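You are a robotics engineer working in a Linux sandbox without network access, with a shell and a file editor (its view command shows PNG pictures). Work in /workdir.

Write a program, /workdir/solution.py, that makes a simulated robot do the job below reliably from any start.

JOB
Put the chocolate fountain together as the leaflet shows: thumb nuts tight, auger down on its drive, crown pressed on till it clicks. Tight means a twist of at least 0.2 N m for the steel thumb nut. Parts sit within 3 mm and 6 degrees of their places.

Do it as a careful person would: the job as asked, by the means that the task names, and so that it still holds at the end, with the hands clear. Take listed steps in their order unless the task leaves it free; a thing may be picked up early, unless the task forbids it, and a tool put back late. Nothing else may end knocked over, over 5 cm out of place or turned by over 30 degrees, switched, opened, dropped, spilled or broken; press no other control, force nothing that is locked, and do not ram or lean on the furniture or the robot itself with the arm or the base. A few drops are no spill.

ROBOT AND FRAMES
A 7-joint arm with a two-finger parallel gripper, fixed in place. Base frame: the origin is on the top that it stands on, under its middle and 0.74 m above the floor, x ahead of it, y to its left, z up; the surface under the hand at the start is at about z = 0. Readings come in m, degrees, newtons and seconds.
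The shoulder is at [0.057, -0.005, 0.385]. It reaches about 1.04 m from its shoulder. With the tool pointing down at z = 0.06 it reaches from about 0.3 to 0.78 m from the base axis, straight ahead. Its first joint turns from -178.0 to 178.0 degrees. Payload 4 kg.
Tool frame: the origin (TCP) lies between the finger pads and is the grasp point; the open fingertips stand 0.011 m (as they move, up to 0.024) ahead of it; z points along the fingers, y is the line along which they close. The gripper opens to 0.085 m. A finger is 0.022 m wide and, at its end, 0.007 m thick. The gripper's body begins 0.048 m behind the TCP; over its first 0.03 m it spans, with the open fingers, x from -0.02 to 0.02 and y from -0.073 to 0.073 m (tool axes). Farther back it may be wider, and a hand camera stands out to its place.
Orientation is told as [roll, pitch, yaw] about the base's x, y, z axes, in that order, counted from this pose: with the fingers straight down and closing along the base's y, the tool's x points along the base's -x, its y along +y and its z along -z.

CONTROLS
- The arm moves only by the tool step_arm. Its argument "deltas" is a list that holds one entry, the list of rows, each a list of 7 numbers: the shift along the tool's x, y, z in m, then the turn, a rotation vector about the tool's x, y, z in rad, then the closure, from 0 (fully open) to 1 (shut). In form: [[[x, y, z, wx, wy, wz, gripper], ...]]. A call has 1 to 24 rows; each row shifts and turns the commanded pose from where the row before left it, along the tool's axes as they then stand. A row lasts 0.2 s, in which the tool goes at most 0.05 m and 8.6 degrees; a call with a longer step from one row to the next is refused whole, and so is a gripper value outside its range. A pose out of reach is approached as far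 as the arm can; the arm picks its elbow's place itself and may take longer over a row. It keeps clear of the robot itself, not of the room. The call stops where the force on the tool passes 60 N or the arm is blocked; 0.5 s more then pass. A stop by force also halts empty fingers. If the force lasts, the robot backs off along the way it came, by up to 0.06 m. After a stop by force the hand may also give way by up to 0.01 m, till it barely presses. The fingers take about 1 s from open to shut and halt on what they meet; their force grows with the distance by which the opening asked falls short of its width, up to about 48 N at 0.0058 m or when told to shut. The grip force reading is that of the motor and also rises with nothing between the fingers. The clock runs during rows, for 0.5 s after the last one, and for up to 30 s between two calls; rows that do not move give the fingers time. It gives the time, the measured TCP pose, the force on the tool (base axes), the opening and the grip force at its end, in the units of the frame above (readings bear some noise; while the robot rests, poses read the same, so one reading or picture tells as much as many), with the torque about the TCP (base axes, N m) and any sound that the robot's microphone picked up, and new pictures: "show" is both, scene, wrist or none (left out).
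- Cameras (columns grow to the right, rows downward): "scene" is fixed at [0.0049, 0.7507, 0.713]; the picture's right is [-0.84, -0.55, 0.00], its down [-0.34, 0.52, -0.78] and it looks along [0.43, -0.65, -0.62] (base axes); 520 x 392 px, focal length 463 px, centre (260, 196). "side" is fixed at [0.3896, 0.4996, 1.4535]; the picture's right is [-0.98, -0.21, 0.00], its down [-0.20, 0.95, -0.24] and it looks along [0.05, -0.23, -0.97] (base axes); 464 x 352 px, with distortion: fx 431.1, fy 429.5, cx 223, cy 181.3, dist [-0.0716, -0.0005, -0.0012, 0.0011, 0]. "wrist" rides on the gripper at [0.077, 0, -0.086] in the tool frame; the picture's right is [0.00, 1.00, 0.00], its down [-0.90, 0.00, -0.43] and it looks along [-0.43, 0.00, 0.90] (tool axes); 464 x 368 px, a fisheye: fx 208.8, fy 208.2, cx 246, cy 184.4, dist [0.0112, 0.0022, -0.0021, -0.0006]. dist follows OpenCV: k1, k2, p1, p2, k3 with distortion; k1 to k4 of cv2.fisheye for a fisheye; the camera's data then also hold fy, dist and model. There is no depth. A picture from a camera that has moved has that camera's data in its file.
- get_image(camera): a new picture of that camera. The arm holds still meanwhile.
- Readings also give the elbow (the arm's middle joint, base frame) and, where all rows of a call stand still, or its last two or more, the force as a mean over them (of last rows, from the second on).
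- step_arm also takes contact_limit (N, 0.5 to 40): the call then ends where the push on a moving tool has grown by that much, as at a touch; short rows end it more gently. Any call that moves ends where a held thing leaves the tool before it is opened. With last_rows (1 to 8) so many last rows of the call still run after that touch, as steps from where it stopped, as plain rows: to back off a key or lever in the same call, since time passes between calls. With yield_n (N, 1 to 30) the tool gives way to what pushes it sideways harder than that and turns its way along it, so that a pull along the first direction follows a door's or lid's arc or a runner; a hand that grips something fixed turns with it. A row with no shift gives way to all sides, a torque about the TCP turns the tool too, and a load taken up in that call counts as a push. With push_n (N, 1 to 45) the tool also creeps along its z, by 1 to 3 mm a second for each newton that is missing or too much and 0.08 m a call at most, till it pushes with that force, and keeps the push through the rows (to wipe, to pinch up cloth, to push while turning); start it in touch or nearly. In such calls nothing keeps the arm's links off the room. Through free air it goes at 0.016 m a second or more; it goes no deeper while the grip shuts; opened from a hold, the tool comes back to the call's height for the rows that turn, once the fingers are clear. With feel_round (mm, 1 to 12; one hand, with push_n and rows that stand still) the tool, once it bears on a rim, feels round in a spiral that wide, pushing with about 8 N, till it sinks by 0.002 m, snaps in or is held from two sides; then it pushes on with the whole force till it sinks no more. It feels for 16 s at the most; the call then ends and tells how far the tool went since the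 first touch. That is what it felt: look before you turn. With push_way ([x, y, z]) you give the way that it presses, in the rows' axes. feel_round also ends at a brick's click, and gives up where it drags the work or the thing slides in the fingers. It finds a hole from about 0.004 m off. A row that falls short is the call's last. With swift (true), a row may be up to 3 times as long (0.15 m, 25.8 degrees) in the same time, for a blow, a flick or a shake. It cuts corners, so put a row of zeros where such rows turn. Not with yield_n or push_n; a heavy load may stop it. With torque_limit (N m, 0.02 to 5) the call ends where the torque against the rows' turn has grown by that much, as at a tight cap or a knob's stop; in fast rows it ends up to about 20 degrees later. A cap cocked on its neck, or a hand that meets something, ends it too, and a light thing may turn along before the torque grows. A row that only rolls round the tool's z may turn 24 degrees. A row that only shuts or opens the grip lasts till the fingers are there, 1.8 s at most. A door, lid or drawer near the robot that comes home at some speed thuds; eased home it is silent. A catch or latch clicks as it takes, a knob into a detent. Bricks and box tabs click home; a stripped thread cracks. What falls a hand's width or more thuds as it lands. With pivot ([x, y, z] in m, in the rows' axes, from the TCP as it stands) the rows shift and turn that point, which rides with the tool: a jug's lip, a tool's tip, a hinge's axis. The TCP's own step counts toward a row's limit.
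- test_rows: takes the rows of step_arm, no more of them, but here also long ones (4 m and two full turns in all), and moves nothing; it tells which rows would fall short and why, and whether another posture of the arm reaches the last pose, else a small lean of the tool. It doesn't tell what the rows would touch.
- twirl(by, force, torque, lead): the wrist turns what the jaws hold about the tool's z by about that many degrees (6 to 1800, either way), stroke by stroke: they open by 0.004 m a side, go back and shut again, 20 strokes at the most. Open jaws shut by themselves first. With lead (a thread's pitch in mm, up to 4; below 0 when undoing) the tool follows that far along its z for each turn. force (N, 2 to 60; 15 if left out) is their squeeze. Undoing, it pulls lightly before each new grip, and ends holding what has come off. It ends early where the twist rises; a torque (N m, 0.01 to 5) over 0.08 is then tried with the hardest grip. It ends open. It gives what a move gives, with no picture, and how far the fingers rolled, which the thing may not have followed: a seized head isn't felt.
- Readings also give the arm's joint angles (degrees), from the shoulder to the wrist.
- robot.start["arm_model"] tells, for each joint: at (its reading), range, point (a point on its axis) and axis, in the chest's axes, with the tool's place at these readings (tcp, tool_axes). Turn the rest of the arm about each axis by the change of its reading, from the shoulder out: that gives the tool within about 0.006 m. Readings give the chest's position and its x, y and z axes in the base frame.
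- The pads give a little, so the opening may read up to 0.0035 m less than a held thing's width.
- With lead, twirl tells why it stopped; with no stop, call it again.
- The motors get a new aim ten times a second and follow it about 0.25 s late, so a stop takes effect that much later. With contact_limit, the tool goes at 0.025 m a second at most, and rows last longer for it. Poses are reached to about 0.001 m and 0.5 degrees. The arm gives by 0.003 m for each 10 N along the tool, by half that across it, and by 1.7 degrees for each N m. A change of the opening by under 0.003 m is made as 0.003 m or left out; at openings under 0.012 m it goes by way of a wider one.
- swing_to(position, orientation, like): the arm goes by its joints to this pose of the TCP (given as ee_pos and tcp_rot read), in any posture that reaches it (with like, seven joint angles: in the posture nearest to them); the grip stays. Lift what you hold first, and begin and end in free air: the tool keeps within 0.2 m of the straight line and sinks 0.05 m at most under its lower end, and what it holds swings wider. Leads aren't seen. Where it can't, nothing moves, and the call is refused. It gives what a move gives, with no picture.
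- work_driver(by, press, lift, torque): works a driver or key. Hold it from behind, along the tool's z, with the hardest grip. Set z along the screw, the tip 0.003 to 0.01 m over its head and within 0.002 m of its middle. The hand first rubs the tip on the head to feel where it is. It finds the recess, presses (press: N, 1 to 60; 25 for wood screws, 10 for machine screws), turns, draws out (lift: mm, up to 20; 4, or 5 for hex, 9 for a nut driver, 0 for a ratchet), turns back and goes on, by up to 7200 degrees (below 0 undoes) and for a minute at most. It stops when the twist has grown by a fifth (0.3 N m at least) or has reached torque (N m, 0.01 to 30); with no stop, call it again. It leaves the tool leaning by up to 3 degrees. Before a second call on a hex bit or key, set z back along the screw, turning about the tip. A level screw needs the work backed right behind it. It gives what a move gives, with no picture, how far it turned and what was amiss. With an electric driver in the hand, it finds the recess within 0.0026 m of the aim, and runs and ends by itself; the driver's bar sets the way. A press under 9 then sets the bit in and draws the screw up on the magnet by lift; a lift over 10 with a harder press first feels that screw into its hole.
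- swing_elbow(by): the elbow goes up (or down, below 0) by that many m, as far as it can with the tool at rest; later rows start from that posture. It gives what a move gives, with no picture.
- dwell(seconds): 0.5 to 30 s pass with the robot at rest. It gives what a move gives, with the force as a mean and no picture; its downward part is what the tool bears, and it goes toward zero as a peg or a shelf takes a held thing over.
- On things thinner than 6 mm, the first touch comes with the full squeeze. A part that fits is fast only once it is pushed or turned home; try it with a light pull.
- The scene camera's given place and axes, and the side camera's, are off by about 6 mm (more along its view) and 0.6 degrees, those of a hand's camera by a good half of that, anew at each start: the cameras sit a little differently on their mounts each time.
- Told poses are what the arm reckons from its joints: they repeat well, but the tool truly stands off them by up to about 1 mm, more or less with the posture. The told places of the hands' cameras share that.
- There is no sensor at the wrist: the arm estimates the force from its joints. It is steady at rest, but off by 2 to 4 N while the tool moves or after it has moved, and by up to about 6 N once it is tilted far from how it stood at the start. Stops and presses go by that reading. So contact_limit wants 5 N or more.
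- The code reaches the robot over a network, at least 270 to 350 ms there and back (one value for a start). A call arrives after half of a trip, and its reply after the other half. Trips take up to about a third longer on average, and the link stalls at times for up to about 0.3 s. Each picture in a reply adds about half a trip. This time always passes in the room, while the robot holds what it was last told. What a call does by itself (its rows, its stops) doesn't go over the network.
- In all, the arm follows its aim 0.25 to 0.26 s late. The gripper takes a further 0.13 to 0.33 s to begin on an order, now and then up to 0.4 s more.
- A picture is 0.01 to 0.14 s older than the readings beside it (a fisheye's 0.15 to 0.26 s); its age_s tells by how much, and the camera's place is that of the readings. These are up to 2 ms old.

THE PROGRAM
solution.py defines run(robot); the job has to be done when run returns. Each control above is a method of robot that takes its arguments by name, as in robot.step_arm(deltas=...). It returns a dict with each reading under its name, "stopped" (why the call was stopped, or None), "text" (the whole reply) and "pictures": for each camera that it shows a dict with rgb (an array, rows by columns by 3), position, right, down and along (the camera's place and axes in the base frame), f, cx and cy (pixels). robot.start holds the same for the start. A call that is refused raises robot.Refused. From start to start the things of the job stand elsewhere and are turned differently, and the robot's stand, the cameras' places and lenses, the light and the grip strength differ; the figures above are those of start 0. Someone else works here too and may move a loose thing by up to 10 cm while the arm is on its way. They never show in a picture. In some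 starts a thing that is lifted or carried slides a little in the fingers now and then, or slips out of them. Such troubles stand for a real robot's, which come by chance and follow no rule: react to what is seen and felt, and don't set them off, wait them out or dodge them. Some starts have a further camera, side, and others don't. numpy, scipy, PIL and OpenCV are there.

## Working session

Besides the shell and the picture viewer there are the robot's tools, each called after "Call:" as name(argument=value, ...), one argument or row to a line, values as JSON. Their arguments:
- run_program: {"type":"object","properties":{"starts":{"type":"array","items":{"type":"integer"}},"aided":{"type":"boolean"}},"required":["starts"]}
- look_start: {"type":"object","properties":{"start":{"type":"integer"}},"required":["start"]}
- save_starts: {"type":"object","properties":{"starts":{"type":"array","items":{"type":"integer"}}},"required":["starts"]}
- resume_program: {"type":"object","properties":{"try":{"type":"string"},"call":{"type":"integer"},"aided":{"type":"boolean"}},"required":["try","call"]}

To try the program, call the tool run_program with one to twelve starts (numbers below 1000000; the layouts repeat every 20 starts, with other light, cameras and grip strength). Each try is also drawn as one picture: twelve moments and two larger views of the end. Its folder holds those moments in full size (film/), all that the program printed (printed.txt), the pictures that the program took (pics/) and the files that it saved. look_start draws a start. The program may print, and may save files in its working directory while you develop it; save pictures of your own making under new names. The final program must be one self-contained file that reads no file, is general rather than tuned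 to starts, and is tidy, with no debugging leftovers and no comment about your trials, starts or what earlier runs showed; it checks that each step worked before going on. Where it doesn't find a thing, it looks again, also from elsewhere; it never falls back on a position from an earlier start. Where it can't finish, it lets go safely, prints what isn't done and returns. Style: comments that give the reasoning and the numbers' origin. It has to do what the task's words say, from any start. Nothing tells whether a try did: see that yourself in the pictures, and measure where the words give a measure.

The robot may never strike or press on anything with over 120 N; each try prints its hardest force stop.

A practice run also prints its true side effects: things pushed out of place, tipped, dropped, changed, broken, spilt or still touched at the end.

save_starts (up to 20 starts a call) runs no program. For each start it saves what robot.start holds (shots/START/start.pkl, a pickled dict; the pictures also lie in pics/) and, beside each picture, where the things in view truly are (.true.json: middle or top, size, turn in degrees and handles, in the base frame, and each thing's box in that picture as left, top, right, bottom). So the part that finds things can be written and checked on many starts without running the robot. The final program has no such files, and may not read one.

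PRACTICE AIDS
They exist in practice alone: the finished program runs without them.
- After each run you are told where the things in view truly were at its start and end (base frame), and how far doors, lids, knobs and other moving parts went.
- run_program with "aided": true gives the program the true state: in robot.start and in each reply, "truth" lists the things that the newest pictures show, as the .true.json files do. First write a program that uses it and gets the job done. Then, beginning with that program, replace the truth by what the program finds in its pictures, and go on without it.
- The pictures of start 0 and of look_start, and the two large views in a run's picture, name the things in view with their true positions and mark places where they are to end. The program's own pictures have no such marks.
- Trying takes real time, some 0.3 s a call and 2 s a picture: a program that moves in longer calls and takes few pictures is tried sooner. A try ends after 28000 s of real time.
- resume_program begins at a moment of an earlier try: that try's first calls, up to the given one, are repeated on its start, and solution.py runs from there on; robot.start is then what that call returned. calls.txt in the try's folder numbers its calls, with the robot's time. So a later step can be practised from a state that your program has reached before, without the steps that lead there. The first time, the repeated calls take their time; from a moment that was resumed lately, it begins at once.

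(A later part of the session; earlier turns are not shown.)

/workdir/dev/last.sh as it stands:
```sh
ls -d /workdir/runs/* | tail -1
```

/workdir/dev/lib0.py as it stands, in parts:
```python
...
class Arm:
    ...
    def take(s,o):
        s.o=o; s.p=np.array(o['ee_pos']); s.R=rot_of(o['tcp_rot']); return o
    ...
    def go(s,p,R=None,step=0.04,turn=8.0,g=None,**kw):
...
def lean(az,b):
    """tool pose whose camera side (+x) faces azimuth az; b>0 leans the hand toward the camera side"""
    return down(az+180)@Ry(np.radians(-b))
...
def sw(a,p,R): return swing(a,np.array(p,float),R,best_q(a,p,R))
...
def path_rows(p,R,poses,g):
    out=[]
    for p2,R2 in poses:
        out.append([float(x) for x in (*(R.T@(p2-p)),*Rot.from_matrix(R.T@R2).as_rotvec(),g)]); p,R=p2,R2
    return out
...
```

Call:
resume_program(
  try="006_start0",
  call=91,
  aided=true,
)

```text
start 0: the program ran to its end; ended at 293 s after 59 calls; force stops 0; side effects: cf nut0 is still touched; picture: runs/007_start0/film.png
truly, at the start (base frame, m): chocolate fountain base middle [0.485, -0.026, 0.047], turned 127.0 degrees; shaft seal middle [0.368, 0.204, 0.024], turned 108.0 degrees; fountain column middle [0.168, 0.185, 0.105], turned 108.0 degrees; fountain auger middle [0.129, 0.304, 0.104], turned 108.0 degrees; large fountain tier middle [0.731, -0.268, 0.025], turned 133.0 degrees; spacer sleeve middle [0.282, 0.178, 0.032], turned 108.0 degrees; middle fountain tier middle [0.727, -0.112, 0.025], turned 133.0 degrees; spacer sleeve middle [0.254, 0.261, 0.032], turned 108.0 degrees; small fountain tier middle [0.856, -0.172, 0.025], turned 133.0 degrees; fountain crown middle [0.226, 0.345, 0.034], turned 108.0 degrees; steel thumb nut middle [0.342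, 0.28, 0.028], turned 108.0 degrees; steel thumb nut middle [0.317, 0.356, 0.028], turned 108.0 degrees; fountain tray middle [0.746, -0.185, 0.006], turned 133.0 degrees
truly, at the end (base frame, m): chocolate fountain base middle [0.486, -0.024, 0.047], turned 125.0 degrees; shaft seal middle [0.324, 0.237, 0.024], turned 112.0 degrees; fountain column middle [0.486, -0.024, 0.157], turned 125.0 degrees; fountain auger middle [0.129, 0.304, 0.104], turned 108.0 degrees; large fountain tier middle [0.731, -0.268, 0.025], turned 133.0 degrees; spacer sleeve middle [0.282, 0.178, 0.032], turned 108.0 degrees; middle fountain tier middle [0.727, -0.112, 0.025], turned 133.0 degrees; spacer sleeve middle [0.254, 0.261, 0.032], turned 108.0 degrees; small fountain tier middle [0.856, -0.172, 0.025], turned 133.0 degrees; fountain crown middle [0.226, 0.345, 0.034], turned 108.0 degrees; steel thumb nut middle [0.456, 0.019, 0.085], turned 67.0 degrees; steel thumb nut middle [0.317, 0.356, 0.028], turned 108.0 degrees; fountain parts board middle [0.244, 0.258, 0.01], turned 108.0 degrees; fountain leaflet middle [0.361, -0.331, 0.133], turned 152.0 degrees; fountain tray middle [0.746, -0.185, 0.006], turned 133.0 degrees
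95, 0.1131] r[-0.7, -20.5, -98.0] F[-5.3, -4.5, 0.7] M[0.08, 0.4, -0.05] gap0.0249 gf47.8 
10 t228.0 p[0.4553, 0.0193, 0.1135] r[-0.7, -20.4, -97.8] F[-5.7, -4.1, 0.2] M[0.24, 0.28, -0.03] gap0.0249 gf48.2 
11 t235.0 p[0.4556, 0.0196, 0.1141] r[-0.7, -20.4, -98.2] F[-6.6, -4.2, -0.6] M[0.15, 0.26, 0.09] gap0.0249 gf47.9 
12 t241.8 p[0.4556, 0.0191, 0.1143] r[-0.7, -20.6, -98.0] F[-5.8, -3.7, 2.0] M[0.02, 0.62, -0.13] gap0.0249 gf47.6 
  back t245.1 p[0.453, 0.0158, 0.114] r[0.1, -20.1, -7.6] F[0.0, 0.2, -0.2] M[-0.04, -0.05, -0.1] gap0.0341 gf0.0 
    [0.455, 0.018, 0.086] 151.0 [0.079, 0.094]
13 t249.2 p[0.4555, 0.0192, 0.114] r[-0.9, -20.4, -97.8] F[-10.0, -4.4, 1.3] M[0.44, 0.02, 0.03] gap0.0249 gf47.9 
14 t257.0 p[0.456, 0.0189, 0.1143] r[-0.9, -20.5, -98.0] F[-9.5, -3.8, 1.0] M[-0.01, 0.07, 0.01] gap0.0249 gf48.1 
15 t264.6 p[0.4561, 0.0193, 0.1152] r[-0.9, -20.3, -97.8] F[-8.3, -2.0, 2.2] M[0.32, 0.16, -0.09] gap0.0249 gf47.6 
16 t271.6 p[0.4561, 0.0186, 0.1148] r[-1.1, -20.6, -97.8] F[-10.4, -5.5, 2.2] M[0.47, 0.21, 0.09] gap0.0253 gf47.5 
  back t274.8 p[0.4547, 0.0145, 0.115] r[-0.3, -20.0, -7.7] F[-1.2, 1.2, -0.9] M[-0.08, -0.22, 0.03] gap0.0337 gf0.0 
    [0.456, 0.019, 0.085] 156.0 [0.077, 0.092]
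17 t279.0 p[0.4562, 0.0186, 0.1155] r[-1.1, -20.4, -97.8] F[-10.3, -3.4, 2.7] M[0.24, 0.28, 0.05] gap0.0253 gf48.1 
18 t284.2 p[0.4557, 0.0131, 0.1179] r[-0.7, -19.9, -8.3] F[2.4, 1.2, 1.5] M[-0.14, 0.36, -0.09] gap0.0 gf38.7 stopped in row 2: the held thing left the tool; the commanded pose is now the measured one
more t285.6 p[0.4558, 0.0129, 0.118] r[-0.6, -19.9, -9.9] F[2.3, 1.1, 0.9] M[-0.15, 0.28, -0.14] gap0.0 gf38.2 
    [0.456, 0.019, 0.085] 67.0 [0.077, 0.092]
more t287.0 p[0.4556, 0.0132, 0.118] r[-0.6, -19.9, -11.2] F[1.5, 0.4, 1.2] M[-0.04, 0.18, -0.1] gap0.0 gf38.4 
    [0.456, 0.019, 0.085] 67.0 [0.077, 0.092]
more t288.4 p[0.4556, 0.0131, 0.118] r[-0.6, -19.9, -12.8] F[1.3, -0.8, 1.4] M[0.12, 0.19, -0.12] gap0.0 gf38.6 
    [0.456, 0.019, 0.085] 67.0 [0.077, 0.092]
more t289.8 p[0.4562, 0.0135, 0.118] r[-0.6, -19.9, -14.3] F[0.8, 0.4, 0.7] M[-0.04, 0.09, -0.16] gap0.0 gf38.7 
    [0.456, 0.019, 0.085] 67.0 [0.077, 0.092]
more t291.2 p[0.4563, 0.0139, 0.118] r[-0.6, -19.9, -15.7] F[-0.3, 1.2, 0.3] M[-0.19, -0.12, -0.19] gap0.0 gf38.4 
    [0.456, 0.019, 0.085] 67.0 [0.077, 0.092]
more t292.6 p[0.4563, 0.0143, 0.1181] r[-0.6, -19.9, -17.3] F[0.5, 0.9, 1.3] M[-0.07, 0.09, -0.19] gap0.0 gf38.4 
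    [0.456, 0.019, 0.085] 67.0 [0.077, 0.092]
```

```bash
cd /workdir; cat $(sh dev/last.sh)/printed.txt | cut -c1-250 | head -50
```

```text
grip 0.034 t153.8 p[0.4471, 0.0167, 0.113] r[-0.2, -20.0, -8.0] F[0.4, -0.2, -1.3] M[0.09, 0.11, -0.07] gap0.0337 gf0.1 
0 t160.5 p[0.4551, 0.0223, 0.1109] r[-0.2, -20.0, -98.0] F[-3.1, -3.5, -1.1] M[0.07, -0.31, 0.0] gap0.0268 gf47.3 
  back t163.1 p[0.4479, 0.0178, 0.1117] r[-0.2, -20.1, -7.5] F[1.2, -0.2, -0.2] M[0.01, 0.16, -0.14] gap0.0343 gf0.1 
    [0.454, 0.016, 0.09] 133.0 [0.082, 0.097]
1 t167.3 p[0.455, 0.0217, 0.1115] r[-0.2, -19.9, -98.1] F[-1.8, -2.8, 0.1] M[-0.17, 0.28, -0.04] gap0.0268 gf48.6 
2 t173.6 p[0.4551, 0.021, 0.111] r[-0.2, -20.3, -97.9] F[-2.6, -2.5, -1.5] M[-0.15, 0.21, 0.04] gap0.0268 gf48.0 
3 t180.1 p[0.4548, 0.0203, 0.1121] r[-0.3, -20.3, -97.7] F[-2.4, -3.7, 1.0] M[0.03, 0.37, -0.13] gap0.0268 gf47.2 
4 t186.3 p[0.4548, 0.0201, 0.1122] r[-0.4, -20.2, -97.7] F[-5.9, -6.4, 0.6] M[0.15, -0.15, -0.02] gap0.0268 gf48.1 
  back t189.4 p[0.4498, 0.0168, 0.1124] r[0.0, -19.8, -7.6] F[2.4, -1.6, 0.2] M[0.26, 0.38, 0.03] gap0.0343 gf0.0 
    [0.454, 0.016, 0.089] 135.0 [0.081, 0.096]
5 t193.6 p[0.4549, 0.0204, 0.1122] r[-0.4, -20.3, -98.0] F[-2.6, -6.6, -1.7] M[-0.02, 0.34, 0.0] gap0.0264 gf47.5 
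6 t200.6 p[0.455, 0.0205, 0.1128] r[-0.5, -20.1, -97.9] F[-2.0, -1.5, -0.6] M[-0.24, 0.45, -0.16] gap0.0249 gf47.5 
7 t207.0 p[0.4547, 0.0188, 0.1128] r[-0.5, -20.3, -97.9] F[-4.6, -4.0, 3.4] M[0.01, 0.31, -0.06] gap0.0249 gf48.2 
8 t213.6 p[0.4549, 0.0191, 0.113] r[-0.7, -20.3, -97.8] F[-4.8, -5.5, 1.1] M[0.06, 0.39, -0.27] gap0.0249 gf47.7 
  back t216.8 p[0.4511, 0.0166, 0.1132] r[-0.1, -19.9, -7.7] F[1.2, -0.4, 1.1] M[0.05, 0.23, -0.13] gap0.0341 gf0.1 
    [0.454, 0.016, 0.087] 150.0 [0.08, 0.095]
9 t220.9 p[0.4555, 0.0195, 0.1131] r[-0.7, -20.5, -98.0] F[-5.3, -4.5, 0.7] M[0.08, 0.4, -0.05] gap0.0249 gf47.8 
10 t228.0 p[0.4553, 0.0193, 0.1135] r[-0.7, -20.4, -97.8] F[-5.7, -4.1, 0.2] M[0.24, 0.28, -0.03] gap0.0249 gf48.2 
11 t235.0 p[0.4556, 0.0196, 0.1141] r[-0.7, -20.4, -98.2] F[-6.6, -4.2, -0.6] M[0.15, 0.26, 0.09] gap0.0249 gf47.9 
12 t241.8 p[0.4556, 0.0191, 0.1143] r[-0.7, -20.6, -98.0] F[-5.8, -3.7, 2.0] M[0.02, 0.62, -0.13] gap0.0249 gf47.6 
  back t245.1 p[0.453, 0.0158, 0.114] r[0.1, -20.1, -7.6] F[0.0, 0.2, -0.2] M[-0.04, -0.05, -0.1] gap0.0341 gf0.0 
    [0.455, 0.018, 0.086] 151.0 [0.079, 0.094]
13 t249.2 p[0.4555, 0.0192, 0.114] r[-0.9, -20.4, -97.8] F[-10.0, -4.4, 1.3] M[0.44, 0.02, 0.03] gap0.0249 gf47.9 
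14 t257.0 p[0.456, 0.0189, 0.1143] r[-0.9, -20.5, -98.0] F[-9.5, -3.8, 1.0] M[-0.01, 0.07, 0.01] gap0.0249 gf48.1 
15 t264.6 p[0.4561, 0.0193, 0.1152] r[-0.9, -20.3, -97.8] F[-8.3, -2.0, 2.2] M[0.32, 0.16, -0.09] gap0.0249 gf47.6 
16 t271.6 p[0.4561, 0.0186, 0.1148] r[-1.1, -20.6, -97.8] F[-10.4, -5.5, 2.2] M[0.47, 0.21, 0.09] gap0.0253 gf47.5 
  back t274.8 p[0.4547, 0.0145, 0.115] r[-0.3, -20.0, -7.7] F[-1.2, 1.2, -0.9] M[-0.08, -0.22, 0.03] gap0.0337 gf0.0 
    [0.456, 0.019, 0.085] 156.0 [0.077, 0.092]
17 t279.0 p[0.4562, 0.0186, 0.1155] r[-1.1, -20.4, -97.8] F[-10.3, -3.4, 2.7] M[0.24, 0.28, 0.05] gap0.0253 gf48.1 
18 t284.2 p[0.4557, 0.0131, 0.1179] r[-0.7, -19.9, -8.3] F[2.4, 1.2, 1.5] M[-0.14, 0.36, -0.09] gap0.0 gf38.7 stopped in row 2: the held thing left the tool; the commanded pose is now the measured one
more t285.6 p[0.4558, 0.0129, 0.118] r[-0.6, -19.9, -9.9] F[2.3, 1.1, 0.9] M[-0.15, 0.28, -0.14] gap0.0 gf38.2 
    [0.456, 0.019, 0.085] 67.0 [0.077, 0.092]
more t287.0 p[0.4556, 0.0132, 0.118] r[-0.6, -19.9, -11.2] F[1.5, 0.4, 1.2] M[-0.04, 0.18, -0.1] gap0.0 gf38.4 
    [0.456, 0.019, 0.085] 67.0 [0.077, 0.092]
more t288.4 p[0.4556, 0.0131, 0.118] r[-0.6, -19.9, -12.8] F[1.3, -0.8, 1.4] M[0.12, 0.19, -0.12] gap0.0 gf38.6 
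    [0.456, 0.019, 0.085] 67.0 [0.077, 0.092]
more t289.8 p[0.4562, 0.0135, 0.118] r[-0.6, -19.9, -14.3] F[0.8, 0.4, 0.7] M[-0.04, 0.09, -0.16] gap0.0 gf38.7 
    [0.456, 0.019, 0.085] 67.0 [0.077, 0.092]
more t291.2 p[0.4563, 0.0139, 0.118] r[-0.6, -19.9, -15.7] F[-0.3, 1.2, 0.3] M[-0.19, -0.12, -0.19] gap0.0 gf38.4 
    [0.456, 0.019, 0.085] 67.0 [0.077, 0.092]
more t292.6 p[0.4563, 0.0143, 0.1181] r[-0.6, -19.9, -17.3] F[0.5, 0.9, 1.3] M[-0.07, 0.09, -0.19] gap0.0 gf38.4 
    [0.456, 0.019, 0.085] 67.0 [0.077, 0.092]
```

```bash
cd /workdir; cat > dev/e6.py <<'E'
def run(robot):
    a=Arm(robot)
    off=lambda R:-0.004*Z-0.018*R[:,2]
    az=127; S=np.array([0.454,0.016,0]); z=0.2
    R=lean(az+45,20); p=S+z*Z+off(R); sw(a,p,R); p0=p
    def arc(a0,a1,n,z0,z1): return [(S+(z0+(z1-z0)*i/n)*Z+off(lean(a0+(a1-a0)*i/n,20)),lean(a0+(a1-a0)*i/n,20)) for i in range(1,n+1)]
    def rep(tag,o,p,R): print(tag,o['clock'],np.round((a.p-p)*1000,1),np.round(np.degrees(Rot.from_matrix(a.R@R.T).as_rotvec()),1),o['ft_force'],o['ft_torque'],o['joint angles'],(o['stopped'] or '')[:60])
    for mode in ('plain','swift','torque','grip'):
        sw(a,p0,lean(az+45,20)); p=p0; R=lean(az+45,20)
        for k in range(4):
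            A=arc(az+45,az-45,11,z,z); g=0.7 if mode=='grip' else 0.6
            pre=[[0,0,0,0,0,0,g]] if mode=='grip' else []
            o=a.take(robot.step_arm(deltas=[pre+path_rows(p,R,A,g)],**({'torque_limit':0.35} if mode=='torque' else {}))); p,R=A[-1]
            if k in(0,3): rep(mode+' fw',o,p,R)
            A=arc(az-45,az+45,6 if mode=='swift' else 11,z,z); pre=[[0,0,0,0,0,0,0.6]] if mode=='grip' else []
            o=a.take(robot.step_arm(deltas=[pre+path_rows(p,R,A,0.6)],swift=mode=='swift')); p,R=A[-1]; rep(mode+' bk',o,p,R)
    sw(a,p0,R); p=p0
    for d in ([.0003,0,0],[.0003,0,0],[.0003,0,0],[-.0003,0,0],[-.0003,0,0],[0,.0003,0],[0,.0003,0],[0,-.001,0],[0,0,.001],[0,0,-.001],[0,0,-.001]):
        o=a.take(robot.step_arm(deltas=[path_rows(p,R,[(p+d,R)],0.6)])); p=p+d; rep('small '+str(d),o,p,R)
    for i in range(2): rep('dwell',a.take(robot.dwell(seconds=0.5)),p,R)
    for lim in (3,4,5,6):
        sw(a,p0,R)
        o=a.go(p0-0.02*Z,R,step=0.002,g=0.6,contact_limit=lim); rep('lim%d'%lim,o,p0-0.02*Z,R)
E
cat dev/lib0.py dev/e6.py > solution.py
```

```text
(no output)
```

Call:
run_program(
  starts=[0],
  aided=true,
)

```text
start 0: the program ran to its end; ended at 138 s after 59 calls; force stops 0; side effects: none; picture: runs/008_start0/film.png
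truly, at the start (base frame, m): chocolate fountain base middle [0.485, -0.026, 0.047], turned 127.0 degrees; shaft seal middle [0.368, 0.204, 0.024], turned 108.0 degrees; fountain column middle [0.168, 0.185, 0.105], turned 108.0 degrees; fountain auger middle [0.129, 0.304, 0.104], turned 108.0 degrees; large fountain tier middle [0.731, -0.268, 0.025], turned 133.0 degrees; spacer sleeve middle [0.282, 0.178, 0.032], turned 108.0 degrees; middle fountain tier middle [0.727, -0.112, 0.025], turned 133.0 degrees; spacer sleeve middle [0.254, 0.261, 0.032], turned 108.0 degrees; small fountain tier middle [0.856, -0.172, 0.025], turned 133.0 degrees; fountain crown middle [0.226, 0.345, 0.034], turned 108.0 degrees; steel thumb nut middle [0.342, 0.28, 0.028], turned 108.0 degrees; steel thumb nut middle [0.317, 0.356, 0.028], turned 108.0 degrees; fountain tray middle [0.746, -0.185, 0.006], turned 133.0 degrees
truly, at the end (base frame, m): chocolate fountain base middle [0.485, -0.026, 0.047], turned 127.0 degrees; shaft seal middle [0.368, 0.204, 0.024], turned 108.0 degrees; fountain column middle [0.168, 0.185, 0.105], turned 108.0 degrees; fountain auger middle [0.129, 0.304, 0.104], turned 108.0 degrees; large fountain tier middle [0.731, -0.268, 0.025], turned 133.0 degrees; spacer sleeve middle [0.282, 0.178, 0.032], turned 108.0 degrees; middle fountain tier middle [0.727, -0.112, 0.025], turned 133.0 degrees; spacer sleeve middle [0.254, 0.261, 0.032], turned 108.0 degrees; small fountain tier middle [0.856, -0.172, 0.025], turned 133.0 degrees; fountain crown middle [0.226, 0.345, 0.034], turned 108.0 degrees; steel thumb nut middle [0.342, 0.28, 0.028], turned 108.0 degrees; steel thumb nut middle [0.317, 0.356, 0.028], turned 108.0 degrees; fountain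 parts board middle [0.244, 0.258, 0.01], turned 108.0 degrees; fountain leaflet middle [0.361, -0.331, 0.133], turned 152.0 degrees; fountain tray middle [0.746, -0.185, 0.006], turned 133.0 degrees
7 [-0.   0.2  0.1] [-0.  -0.2 -0.1] [2.0, 0.4, -2.1] [-0.18, 0.15, -0.02] [5.7, 19.3, -0.7, 133.0, 32.9, 9.6, 133.9] 
small [0.0003, 0, 0] 110.6 [-0.3  0.1 -0. ] [-0.  -0.2 -0.1] [2.0, 0.4, -2.1] [-0.18, 0.15, -0.03] [5.7, 19.3, -0.7, 133.0, 32.9, 9.6, 133.9] 
small [0.0003, 0, 0] 111.6 [-0.  -0.5 -0. ] [-0.  -0.2 -0.1] [1.3, -0.5, -1.2] [-0.07, 0.13, 0.03] [5.4, 19.3, -0.9, 133.0, 32.9, 9.6, 134.1] 
small [-0.0003, 0, 0] 112.6 [ 0.3 -0.5 -0. ] [-0.  -0.2 -0.1] [1.2, -0.5, -1.2] [-0.08, 0.11, 0.03] [5.4, 19.3, -0.9, 133.0, 32.9, 9.6, 134.1] 
small [-0.0003, 0, 0] 113.5 [-0.   0.4 -0. ] [-0.  -0.2 -0.1] [1.3, -1.3, 0.1] [0.09, 0.15, 0.06] [5.7, 19.3, -0.7, 133.1, 32.9, 9.6, 133.9] 
small [0, 0.0003, 0] 114.5 [-0.   0.1 -0. ] [-0.  -0.2 -0.1] [1.3, -1.2, 0.1] [0.09, 0.15, 0.06] [5.7, 19.3, -0.7, 133.1, 32.9, 9.6, 133.9] 
small [0, 0.0003, 0] 115.5 [-0.  -0.2 -0. ] [-0.  -0.2 -0.1] [1.3, -1.2, 0.1] [0.08, 0.15, 0.06] [5.7, 19.3, -0.7, 133.1, 32.9, 9.6, 133.9] 
small [0, -0.001, 0] 116.5 [-0.  -0.6 -0.1] [-0.  -0.2 -0.1] [1.2, 0.3, 0.4] [-0.12, 0.08, -0.01] [5.3, 19.3, -0.9, 133.1, 32.9, 9.5, 134.1] 
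small [0, 0, 0.001] 117.4 [0.2 0.1 0.1] [-0.  -0.2 -0.1] [0.8, 2.0, 0.6] [-0.35, 0.03, -0.09] [5.2, 19.1, -1.2, 133.0, 32.8, 9.8, 134.1] 
small [0, 0, -0.001] 118.4 [ 0.1  0.  -0.4] [-0.  -0.1 -0.1] [1.5, 2.3, 0.3] [-0.44, 0.13, -0.1] [5.5, 19.3, -0.8, 133.1, 33.0, 9.6, 134.0] 
small [0, 0, -0.001] 119.4 [ 0.1 -0.1 -0.1] [-0.  -0.2 -0.1] [1.2, 1.5, 1.2] [-0.31, 0.12, -0.04] [5.8, 19.5, -0.5, 133.2, 33.2, 9.3, 133.8] 
dwell 120.7 [ 0.1 -0.1 -0. ] [-0.  -0.2 -0.1] [1.2, 1.6, 1.3] [-0.32, 0.12, -0.04] [5.8, 19.5, -0.5, 133.2, 33.2, 9.3, 133.8] 
dwell 121.9 [ 0.1 -0.1 -0. ] [-0.  -0.2 -0.1] [1.3, 1.5, 1.2] [-0.31, 0.13, -0.04] [5.8, 19.5, -0.5, 133.2, 33.2, 9.3, 133.8] 
STOP stopped in row 10: the force on the tool changed by as much as was asked; the commanded pose now lies on the row's line, as far along as the tool got
lim3 125.6 [-0.2 -0.1  5.7] [-0.1 -0.1 -0.1] [1.2, 2.3, -1.5] [-0.37, 0.09, -0.17] [9.4, 21.5, 4.1, 134.2, 35.1, 5.8, 131.6] stopped in row 10: the force on the tool changed by as much 
lim4 129.6 [-0.3 -0.2 -0.1] [-0.  -0.1 -0.1] [-0.4, -1.5, 0.6] [0.26, -0.08, 0.06] [11.0, 22.6, 6.1, 134.7, 36.3, 4.1, 130.3] 
lim5 133.8 [-1.   0.4 -0.3] [0.2 0.1 0.4] [0.1, 1.2, -0.1] [-0.2, 0.01, -0.22] [9.3, 22.5, 4.2, 134.5, 37.1, 4.5, 130.1] 
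lim6 138.0 [0.1 0.  0.2] [-0.1  0.  -0. ] [2.7, 0.3, 0.1] [0.0, 0.39, -0.09] [10.1, 22.6, 4.9, 134.4, 38.3, 4.6, 128.4]
```

```bash
cd /workdir; cat $(sh dev/last.sh)/printed.txt | cut -c1-250 | head -24
```

```text
plain fw 8.4 [0.7 0.3 0.7] [-0.1 -0.2  0.1] [-0.4, 0.0, -0.2] [-0.04, 0.1, -0.03] [35.3, 33.5, 26.3, 107.8, 6.2, 48.6, 65.5] 
plain bk 11.3 [ 0.2 -0.2  1.2] [-0.2  0.   0.3] [1.2, 0.7, -0.7] [-0.07, 0.13, -0.16] [3.9, 19.2, -2.9, 132.8, 34.2, 10.5, 133.2] 
plain bk 17.3 [ 0.1 -0.8  1.8] [-0.3  0.   0.2] [0.1, 0.5, 0.0] [-0.19, 0.1, -0.01] [4.3, 19.1, -2.3, 132.8, 34.1, 10.5, 133.2] 
plain bk 23.4 [ 0.9 -1.1  2.5] [ 0.1 -0.1  0.1] [0.0, 3.7, -0.1] [-0.45, 0.05, -0.24] [3.5, 19.0, -2.7, 132.8, 32.5, 10.3, 135.0] 
plain fw 26.4 [ 1.  -1.6  2. ] [-0.3  0.  -0.3] [0.2, -0.3, -1.4] [0.04, 0.2, 0.09] [37.0, 34.0, 29.1, 107.5, 4.4, 49.0, 67.4] 
plain bk 29.6 [ 1.5 -2.2  3.5] [0.  0.2 0.2] [0.6, -0.4, 0.0] [0.08, 0.13, -0.02] [2.4, 18.9, -3.9, 132.2, 31.8, 11.2, 136.0] 
swift fw 33.8 [0.2 0.  0.6] [-0.1 -0.2  0.1] [-0.5, -0.4, -0.8] [0.09, 0.04, -0.09] [35.9, 33.6, 27.1, 107.9, 5.7, 48.5, 66.1] 
swift bk 35.9 [-0.  -0.2  0.5] [ 0.1 -0.3  0.2] [0.5, 1.8, -1.0] [-0.21, 0.13, -0.19] [-2.0, 19.7, -10.0, 133.0, 47.3, 11.4, 120.1] 
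swift bk 40.9 [ 0.4 -0.6  0.3] [-0.2 -0.1  0. ] [0.3, -0.8, 0.1] [0.05, 0.07, -0.11] [-9.8, 20.8, -20.0, 132.4, 56.9, 14.9, 110.5] 
swift bk 45.9 [ 0.9 -0.2  1.1] [-0.2  0.   0.1] [1.3, 0.0, 0.1] [-0.04, 0.17, -0.09] [-18.3, 22.6, -31.1, 131.9, 63.8, 19.3, 103.9] 
swift fw 48.9 [ 1.7 -0.5  1. ] [-0.2  0.3 -0.3] [0.7, 0.5, 0.0] [0.02, 0.16, -0.07] [6.0, 33.6, -15.9, 106.0, 32.1, 56.5, 40.2] 
swift bk 51.0 [ 1.6 -0.3  1.1] [ 0.1 -0.3  0. ] [0.9, 1.6, 0.4] [-0.25, -0.03, 0.02] [-27.5, 25.9, -43.5, 131.8, 72.1, 24.8, 95.9] 
torque fw 56.8 [0.2 0.1 0.8] [ 0.1 -0.2  0.1] [-2.1, -1.2, -0.5] [0.17, -0.22, 0.06] [36.1, 33.5, 27.6, 108.0, 5.3, 48.4, 66.6] 
torque bk 59.8 [ 0.2 -0.3  1.1] [-0.1 -0.1  0.2] [1.4, 0.8, 1.8] [-0.03, 0.29, -0.05] [4.0, 19.2, -2.7, 132.9, 34.7, 10.3, 132.6] 
torque bk 65.7 [ 1.  -0.8  2.1] [-0.3 -0.2  0.1] [-0.3, 1.5, 0.8] [-0.19, 0.05, -0.18] [4.5, 19.1, -2.2, 132.8, 34.6, 10.5, 132.5] 
torque bk 71.8 [ 1.2 -1.1  2.8] [-0.  -0.1 -0.1] [-0.5, 0.4, 1.2] [0.01, -0.11, -0.07] [3.9, 19.0, -2.5, 132.7, 33.1, 10.5, 134.1] 
torque fw 74.8 [ 1.  -1.2  2.8] [-0.1 -0.1 -0.1] [-0.7, 0.1, -1.5] [-0.07, -0.06, -0.08] [36.7, 33.7, 28.6, 107.7, 4.8, 48.9, 67.2] 
torque bk 77.7 [ 1.8 -1.5  3.9] [-0.4 -0.   0.1] [1.7, -0.4, -0.6] [0.2, 0.23, 0.0] [4.7, 18.8, -1.7, 132.5, 31.7, 10.8, 135.7] 
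grip fw 82.5 [-0.2  0.5 -0.2] [-0.1 -0.1 -0.2] [-2.2, -0.5, -1.6] [-0.13, -0.2, 0.17] [36.4, 33.8, 27.8, 107.9, 5.1, 48.5, 66.4] 
grip bk 86.0 [-0.  -0.6  1.5] [-0.1 -0.3 -0. ] [1.1, -0.2, -0.5] [0.09, 0.21, 0.01] [4.7, 19.0, -1.9, 133.1, 34.8, 10.0, 132.1] 
grip bk 93.2 [ 0.9 -1.4  2.3] [ 0.1 -0.   0.2] [0.0, 1.0, -0.3] [-0.13, 0.01, -0.08] [2.6, 19.0, -3.8, 132.6, 33.5, 10.6, 134.2] 
grip bk 100.4 [ 0.8 -1.1  2.6] [-0.1  0.1  0.1] [-0.1, 2.4, 0.6] [-0.35, 0.1, -0.06] [3.5, 19.0, -2.9, 132.5, 32.3, 10.8, 135.2] 
grip fw 104.0 [ 0.9 -1.3  2.8] [-0.1  0.1 -0.1] [-0.1, -1.6, 0.4] [0.38, 0.06, 0.0] [37.0, 33.9, 29.4, 107.5, 4.0, 49.1, 68.0] 
grip bk 107.5 [ 1.6 -1.8  3.9] [-0.1 -0.3  0.1] [2.6, 0.8, -1.8] [-0.21, 0.27, -0.13] [4.1, 18.8, -2.2, 132.7, 32.3, 10.4, 135.2] 
```

```bash
cd /workdir; python3 - <<'E'
import sys; sys.path.insert(0,'dev')
from lib0 import *
off=lambda R:-0.004*Z-0.018*R[:,2]
az=127; S=np.array([0.454,0.016,0]); z=0.2
def arc(a0,a1,n,z0,z1): return [(S+(z0+(z1-z0)*i/n)*Z+off(lean(a0+(a1-a0)*i/n,20)),lean(a0+(a1-a0)*i/n,20)) for i in range(1,n+1)]
from scipy.linalg import expm
for nb in (11,6):
 for mode in ('r4','r5','f16','screw','after','euler'):
  R=lean(az+45,20); p=S+z*Z+off(R); p0=p.copy(); P,Q=p.copy(),R.copy()
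  for k in range(4):
    for A in (arc(az+45,az-45,11,z,z),arc(az-45,az+45,nb,z,z)):
        rows=np.array(path_rows(p,R,A,0)); p,R=A[-1]
        if mode=='r4': rows=np.round(rows,4)
        if mode=='r5': rows=np.round(rows,5)
        if mode=='f16': rows=rows.astype(np.float16).astype(float)
        for r in rows:
            D=Rot.from_rotvec(r[3:6]).as_matrix()
            if mode=='screw': P=P+Q@Rot.from_rotvec(r[3:6]/2).as_matrix()@r[:3]
            elif mode=='after': P=P+Q@D@r[:3]
            else: P=P+Q@r[:3]
            Q=Q@(D if mode!='euler' else Rot.from_euler('xyz',r[3:6]).as_matrix())
  print(nb,mode,np.round((P-p0)*1000,1),np.round(np.degrees(Rot.from_matrix(Q@R.T).as_rotvec()),2))
E
```

```text
11 r4 [ 1.4 -1.9  3. ] [ 0. -0. -0.]
11 r5 [ 0.  -0.   0.2] [ 0.  0. -0.]
11 f16 [ 0. -0. -0.] [ 0. -0.  0.]
11 screw [ 3. -4.  0.] [0. 0. 0.]
11 after [ 6.  -7.9  0. ] [0. 0. 0.]
11 euler [-0.   0.1 -0.6] [11.88  8.96  0.  ]
6 r4 [ 1.5 -0.6  0.9] [ 0.03 -0.04 -0.03]
6 r5 [0.2 0.1 0.1] [ 0.   -0.   -0.01]
6 f16 [-0. -0. -0.] [ 0.01 -0.01  0.04]
6 screw [ 4.4 -5.5  0. ] [-0. -0. -0.]
6 after [  9.1 -10.7   0. ] [-0. -0. -0.]
6 euler [-0.1  0.1 -0.9] [16.63 12.95 -0.21]
```

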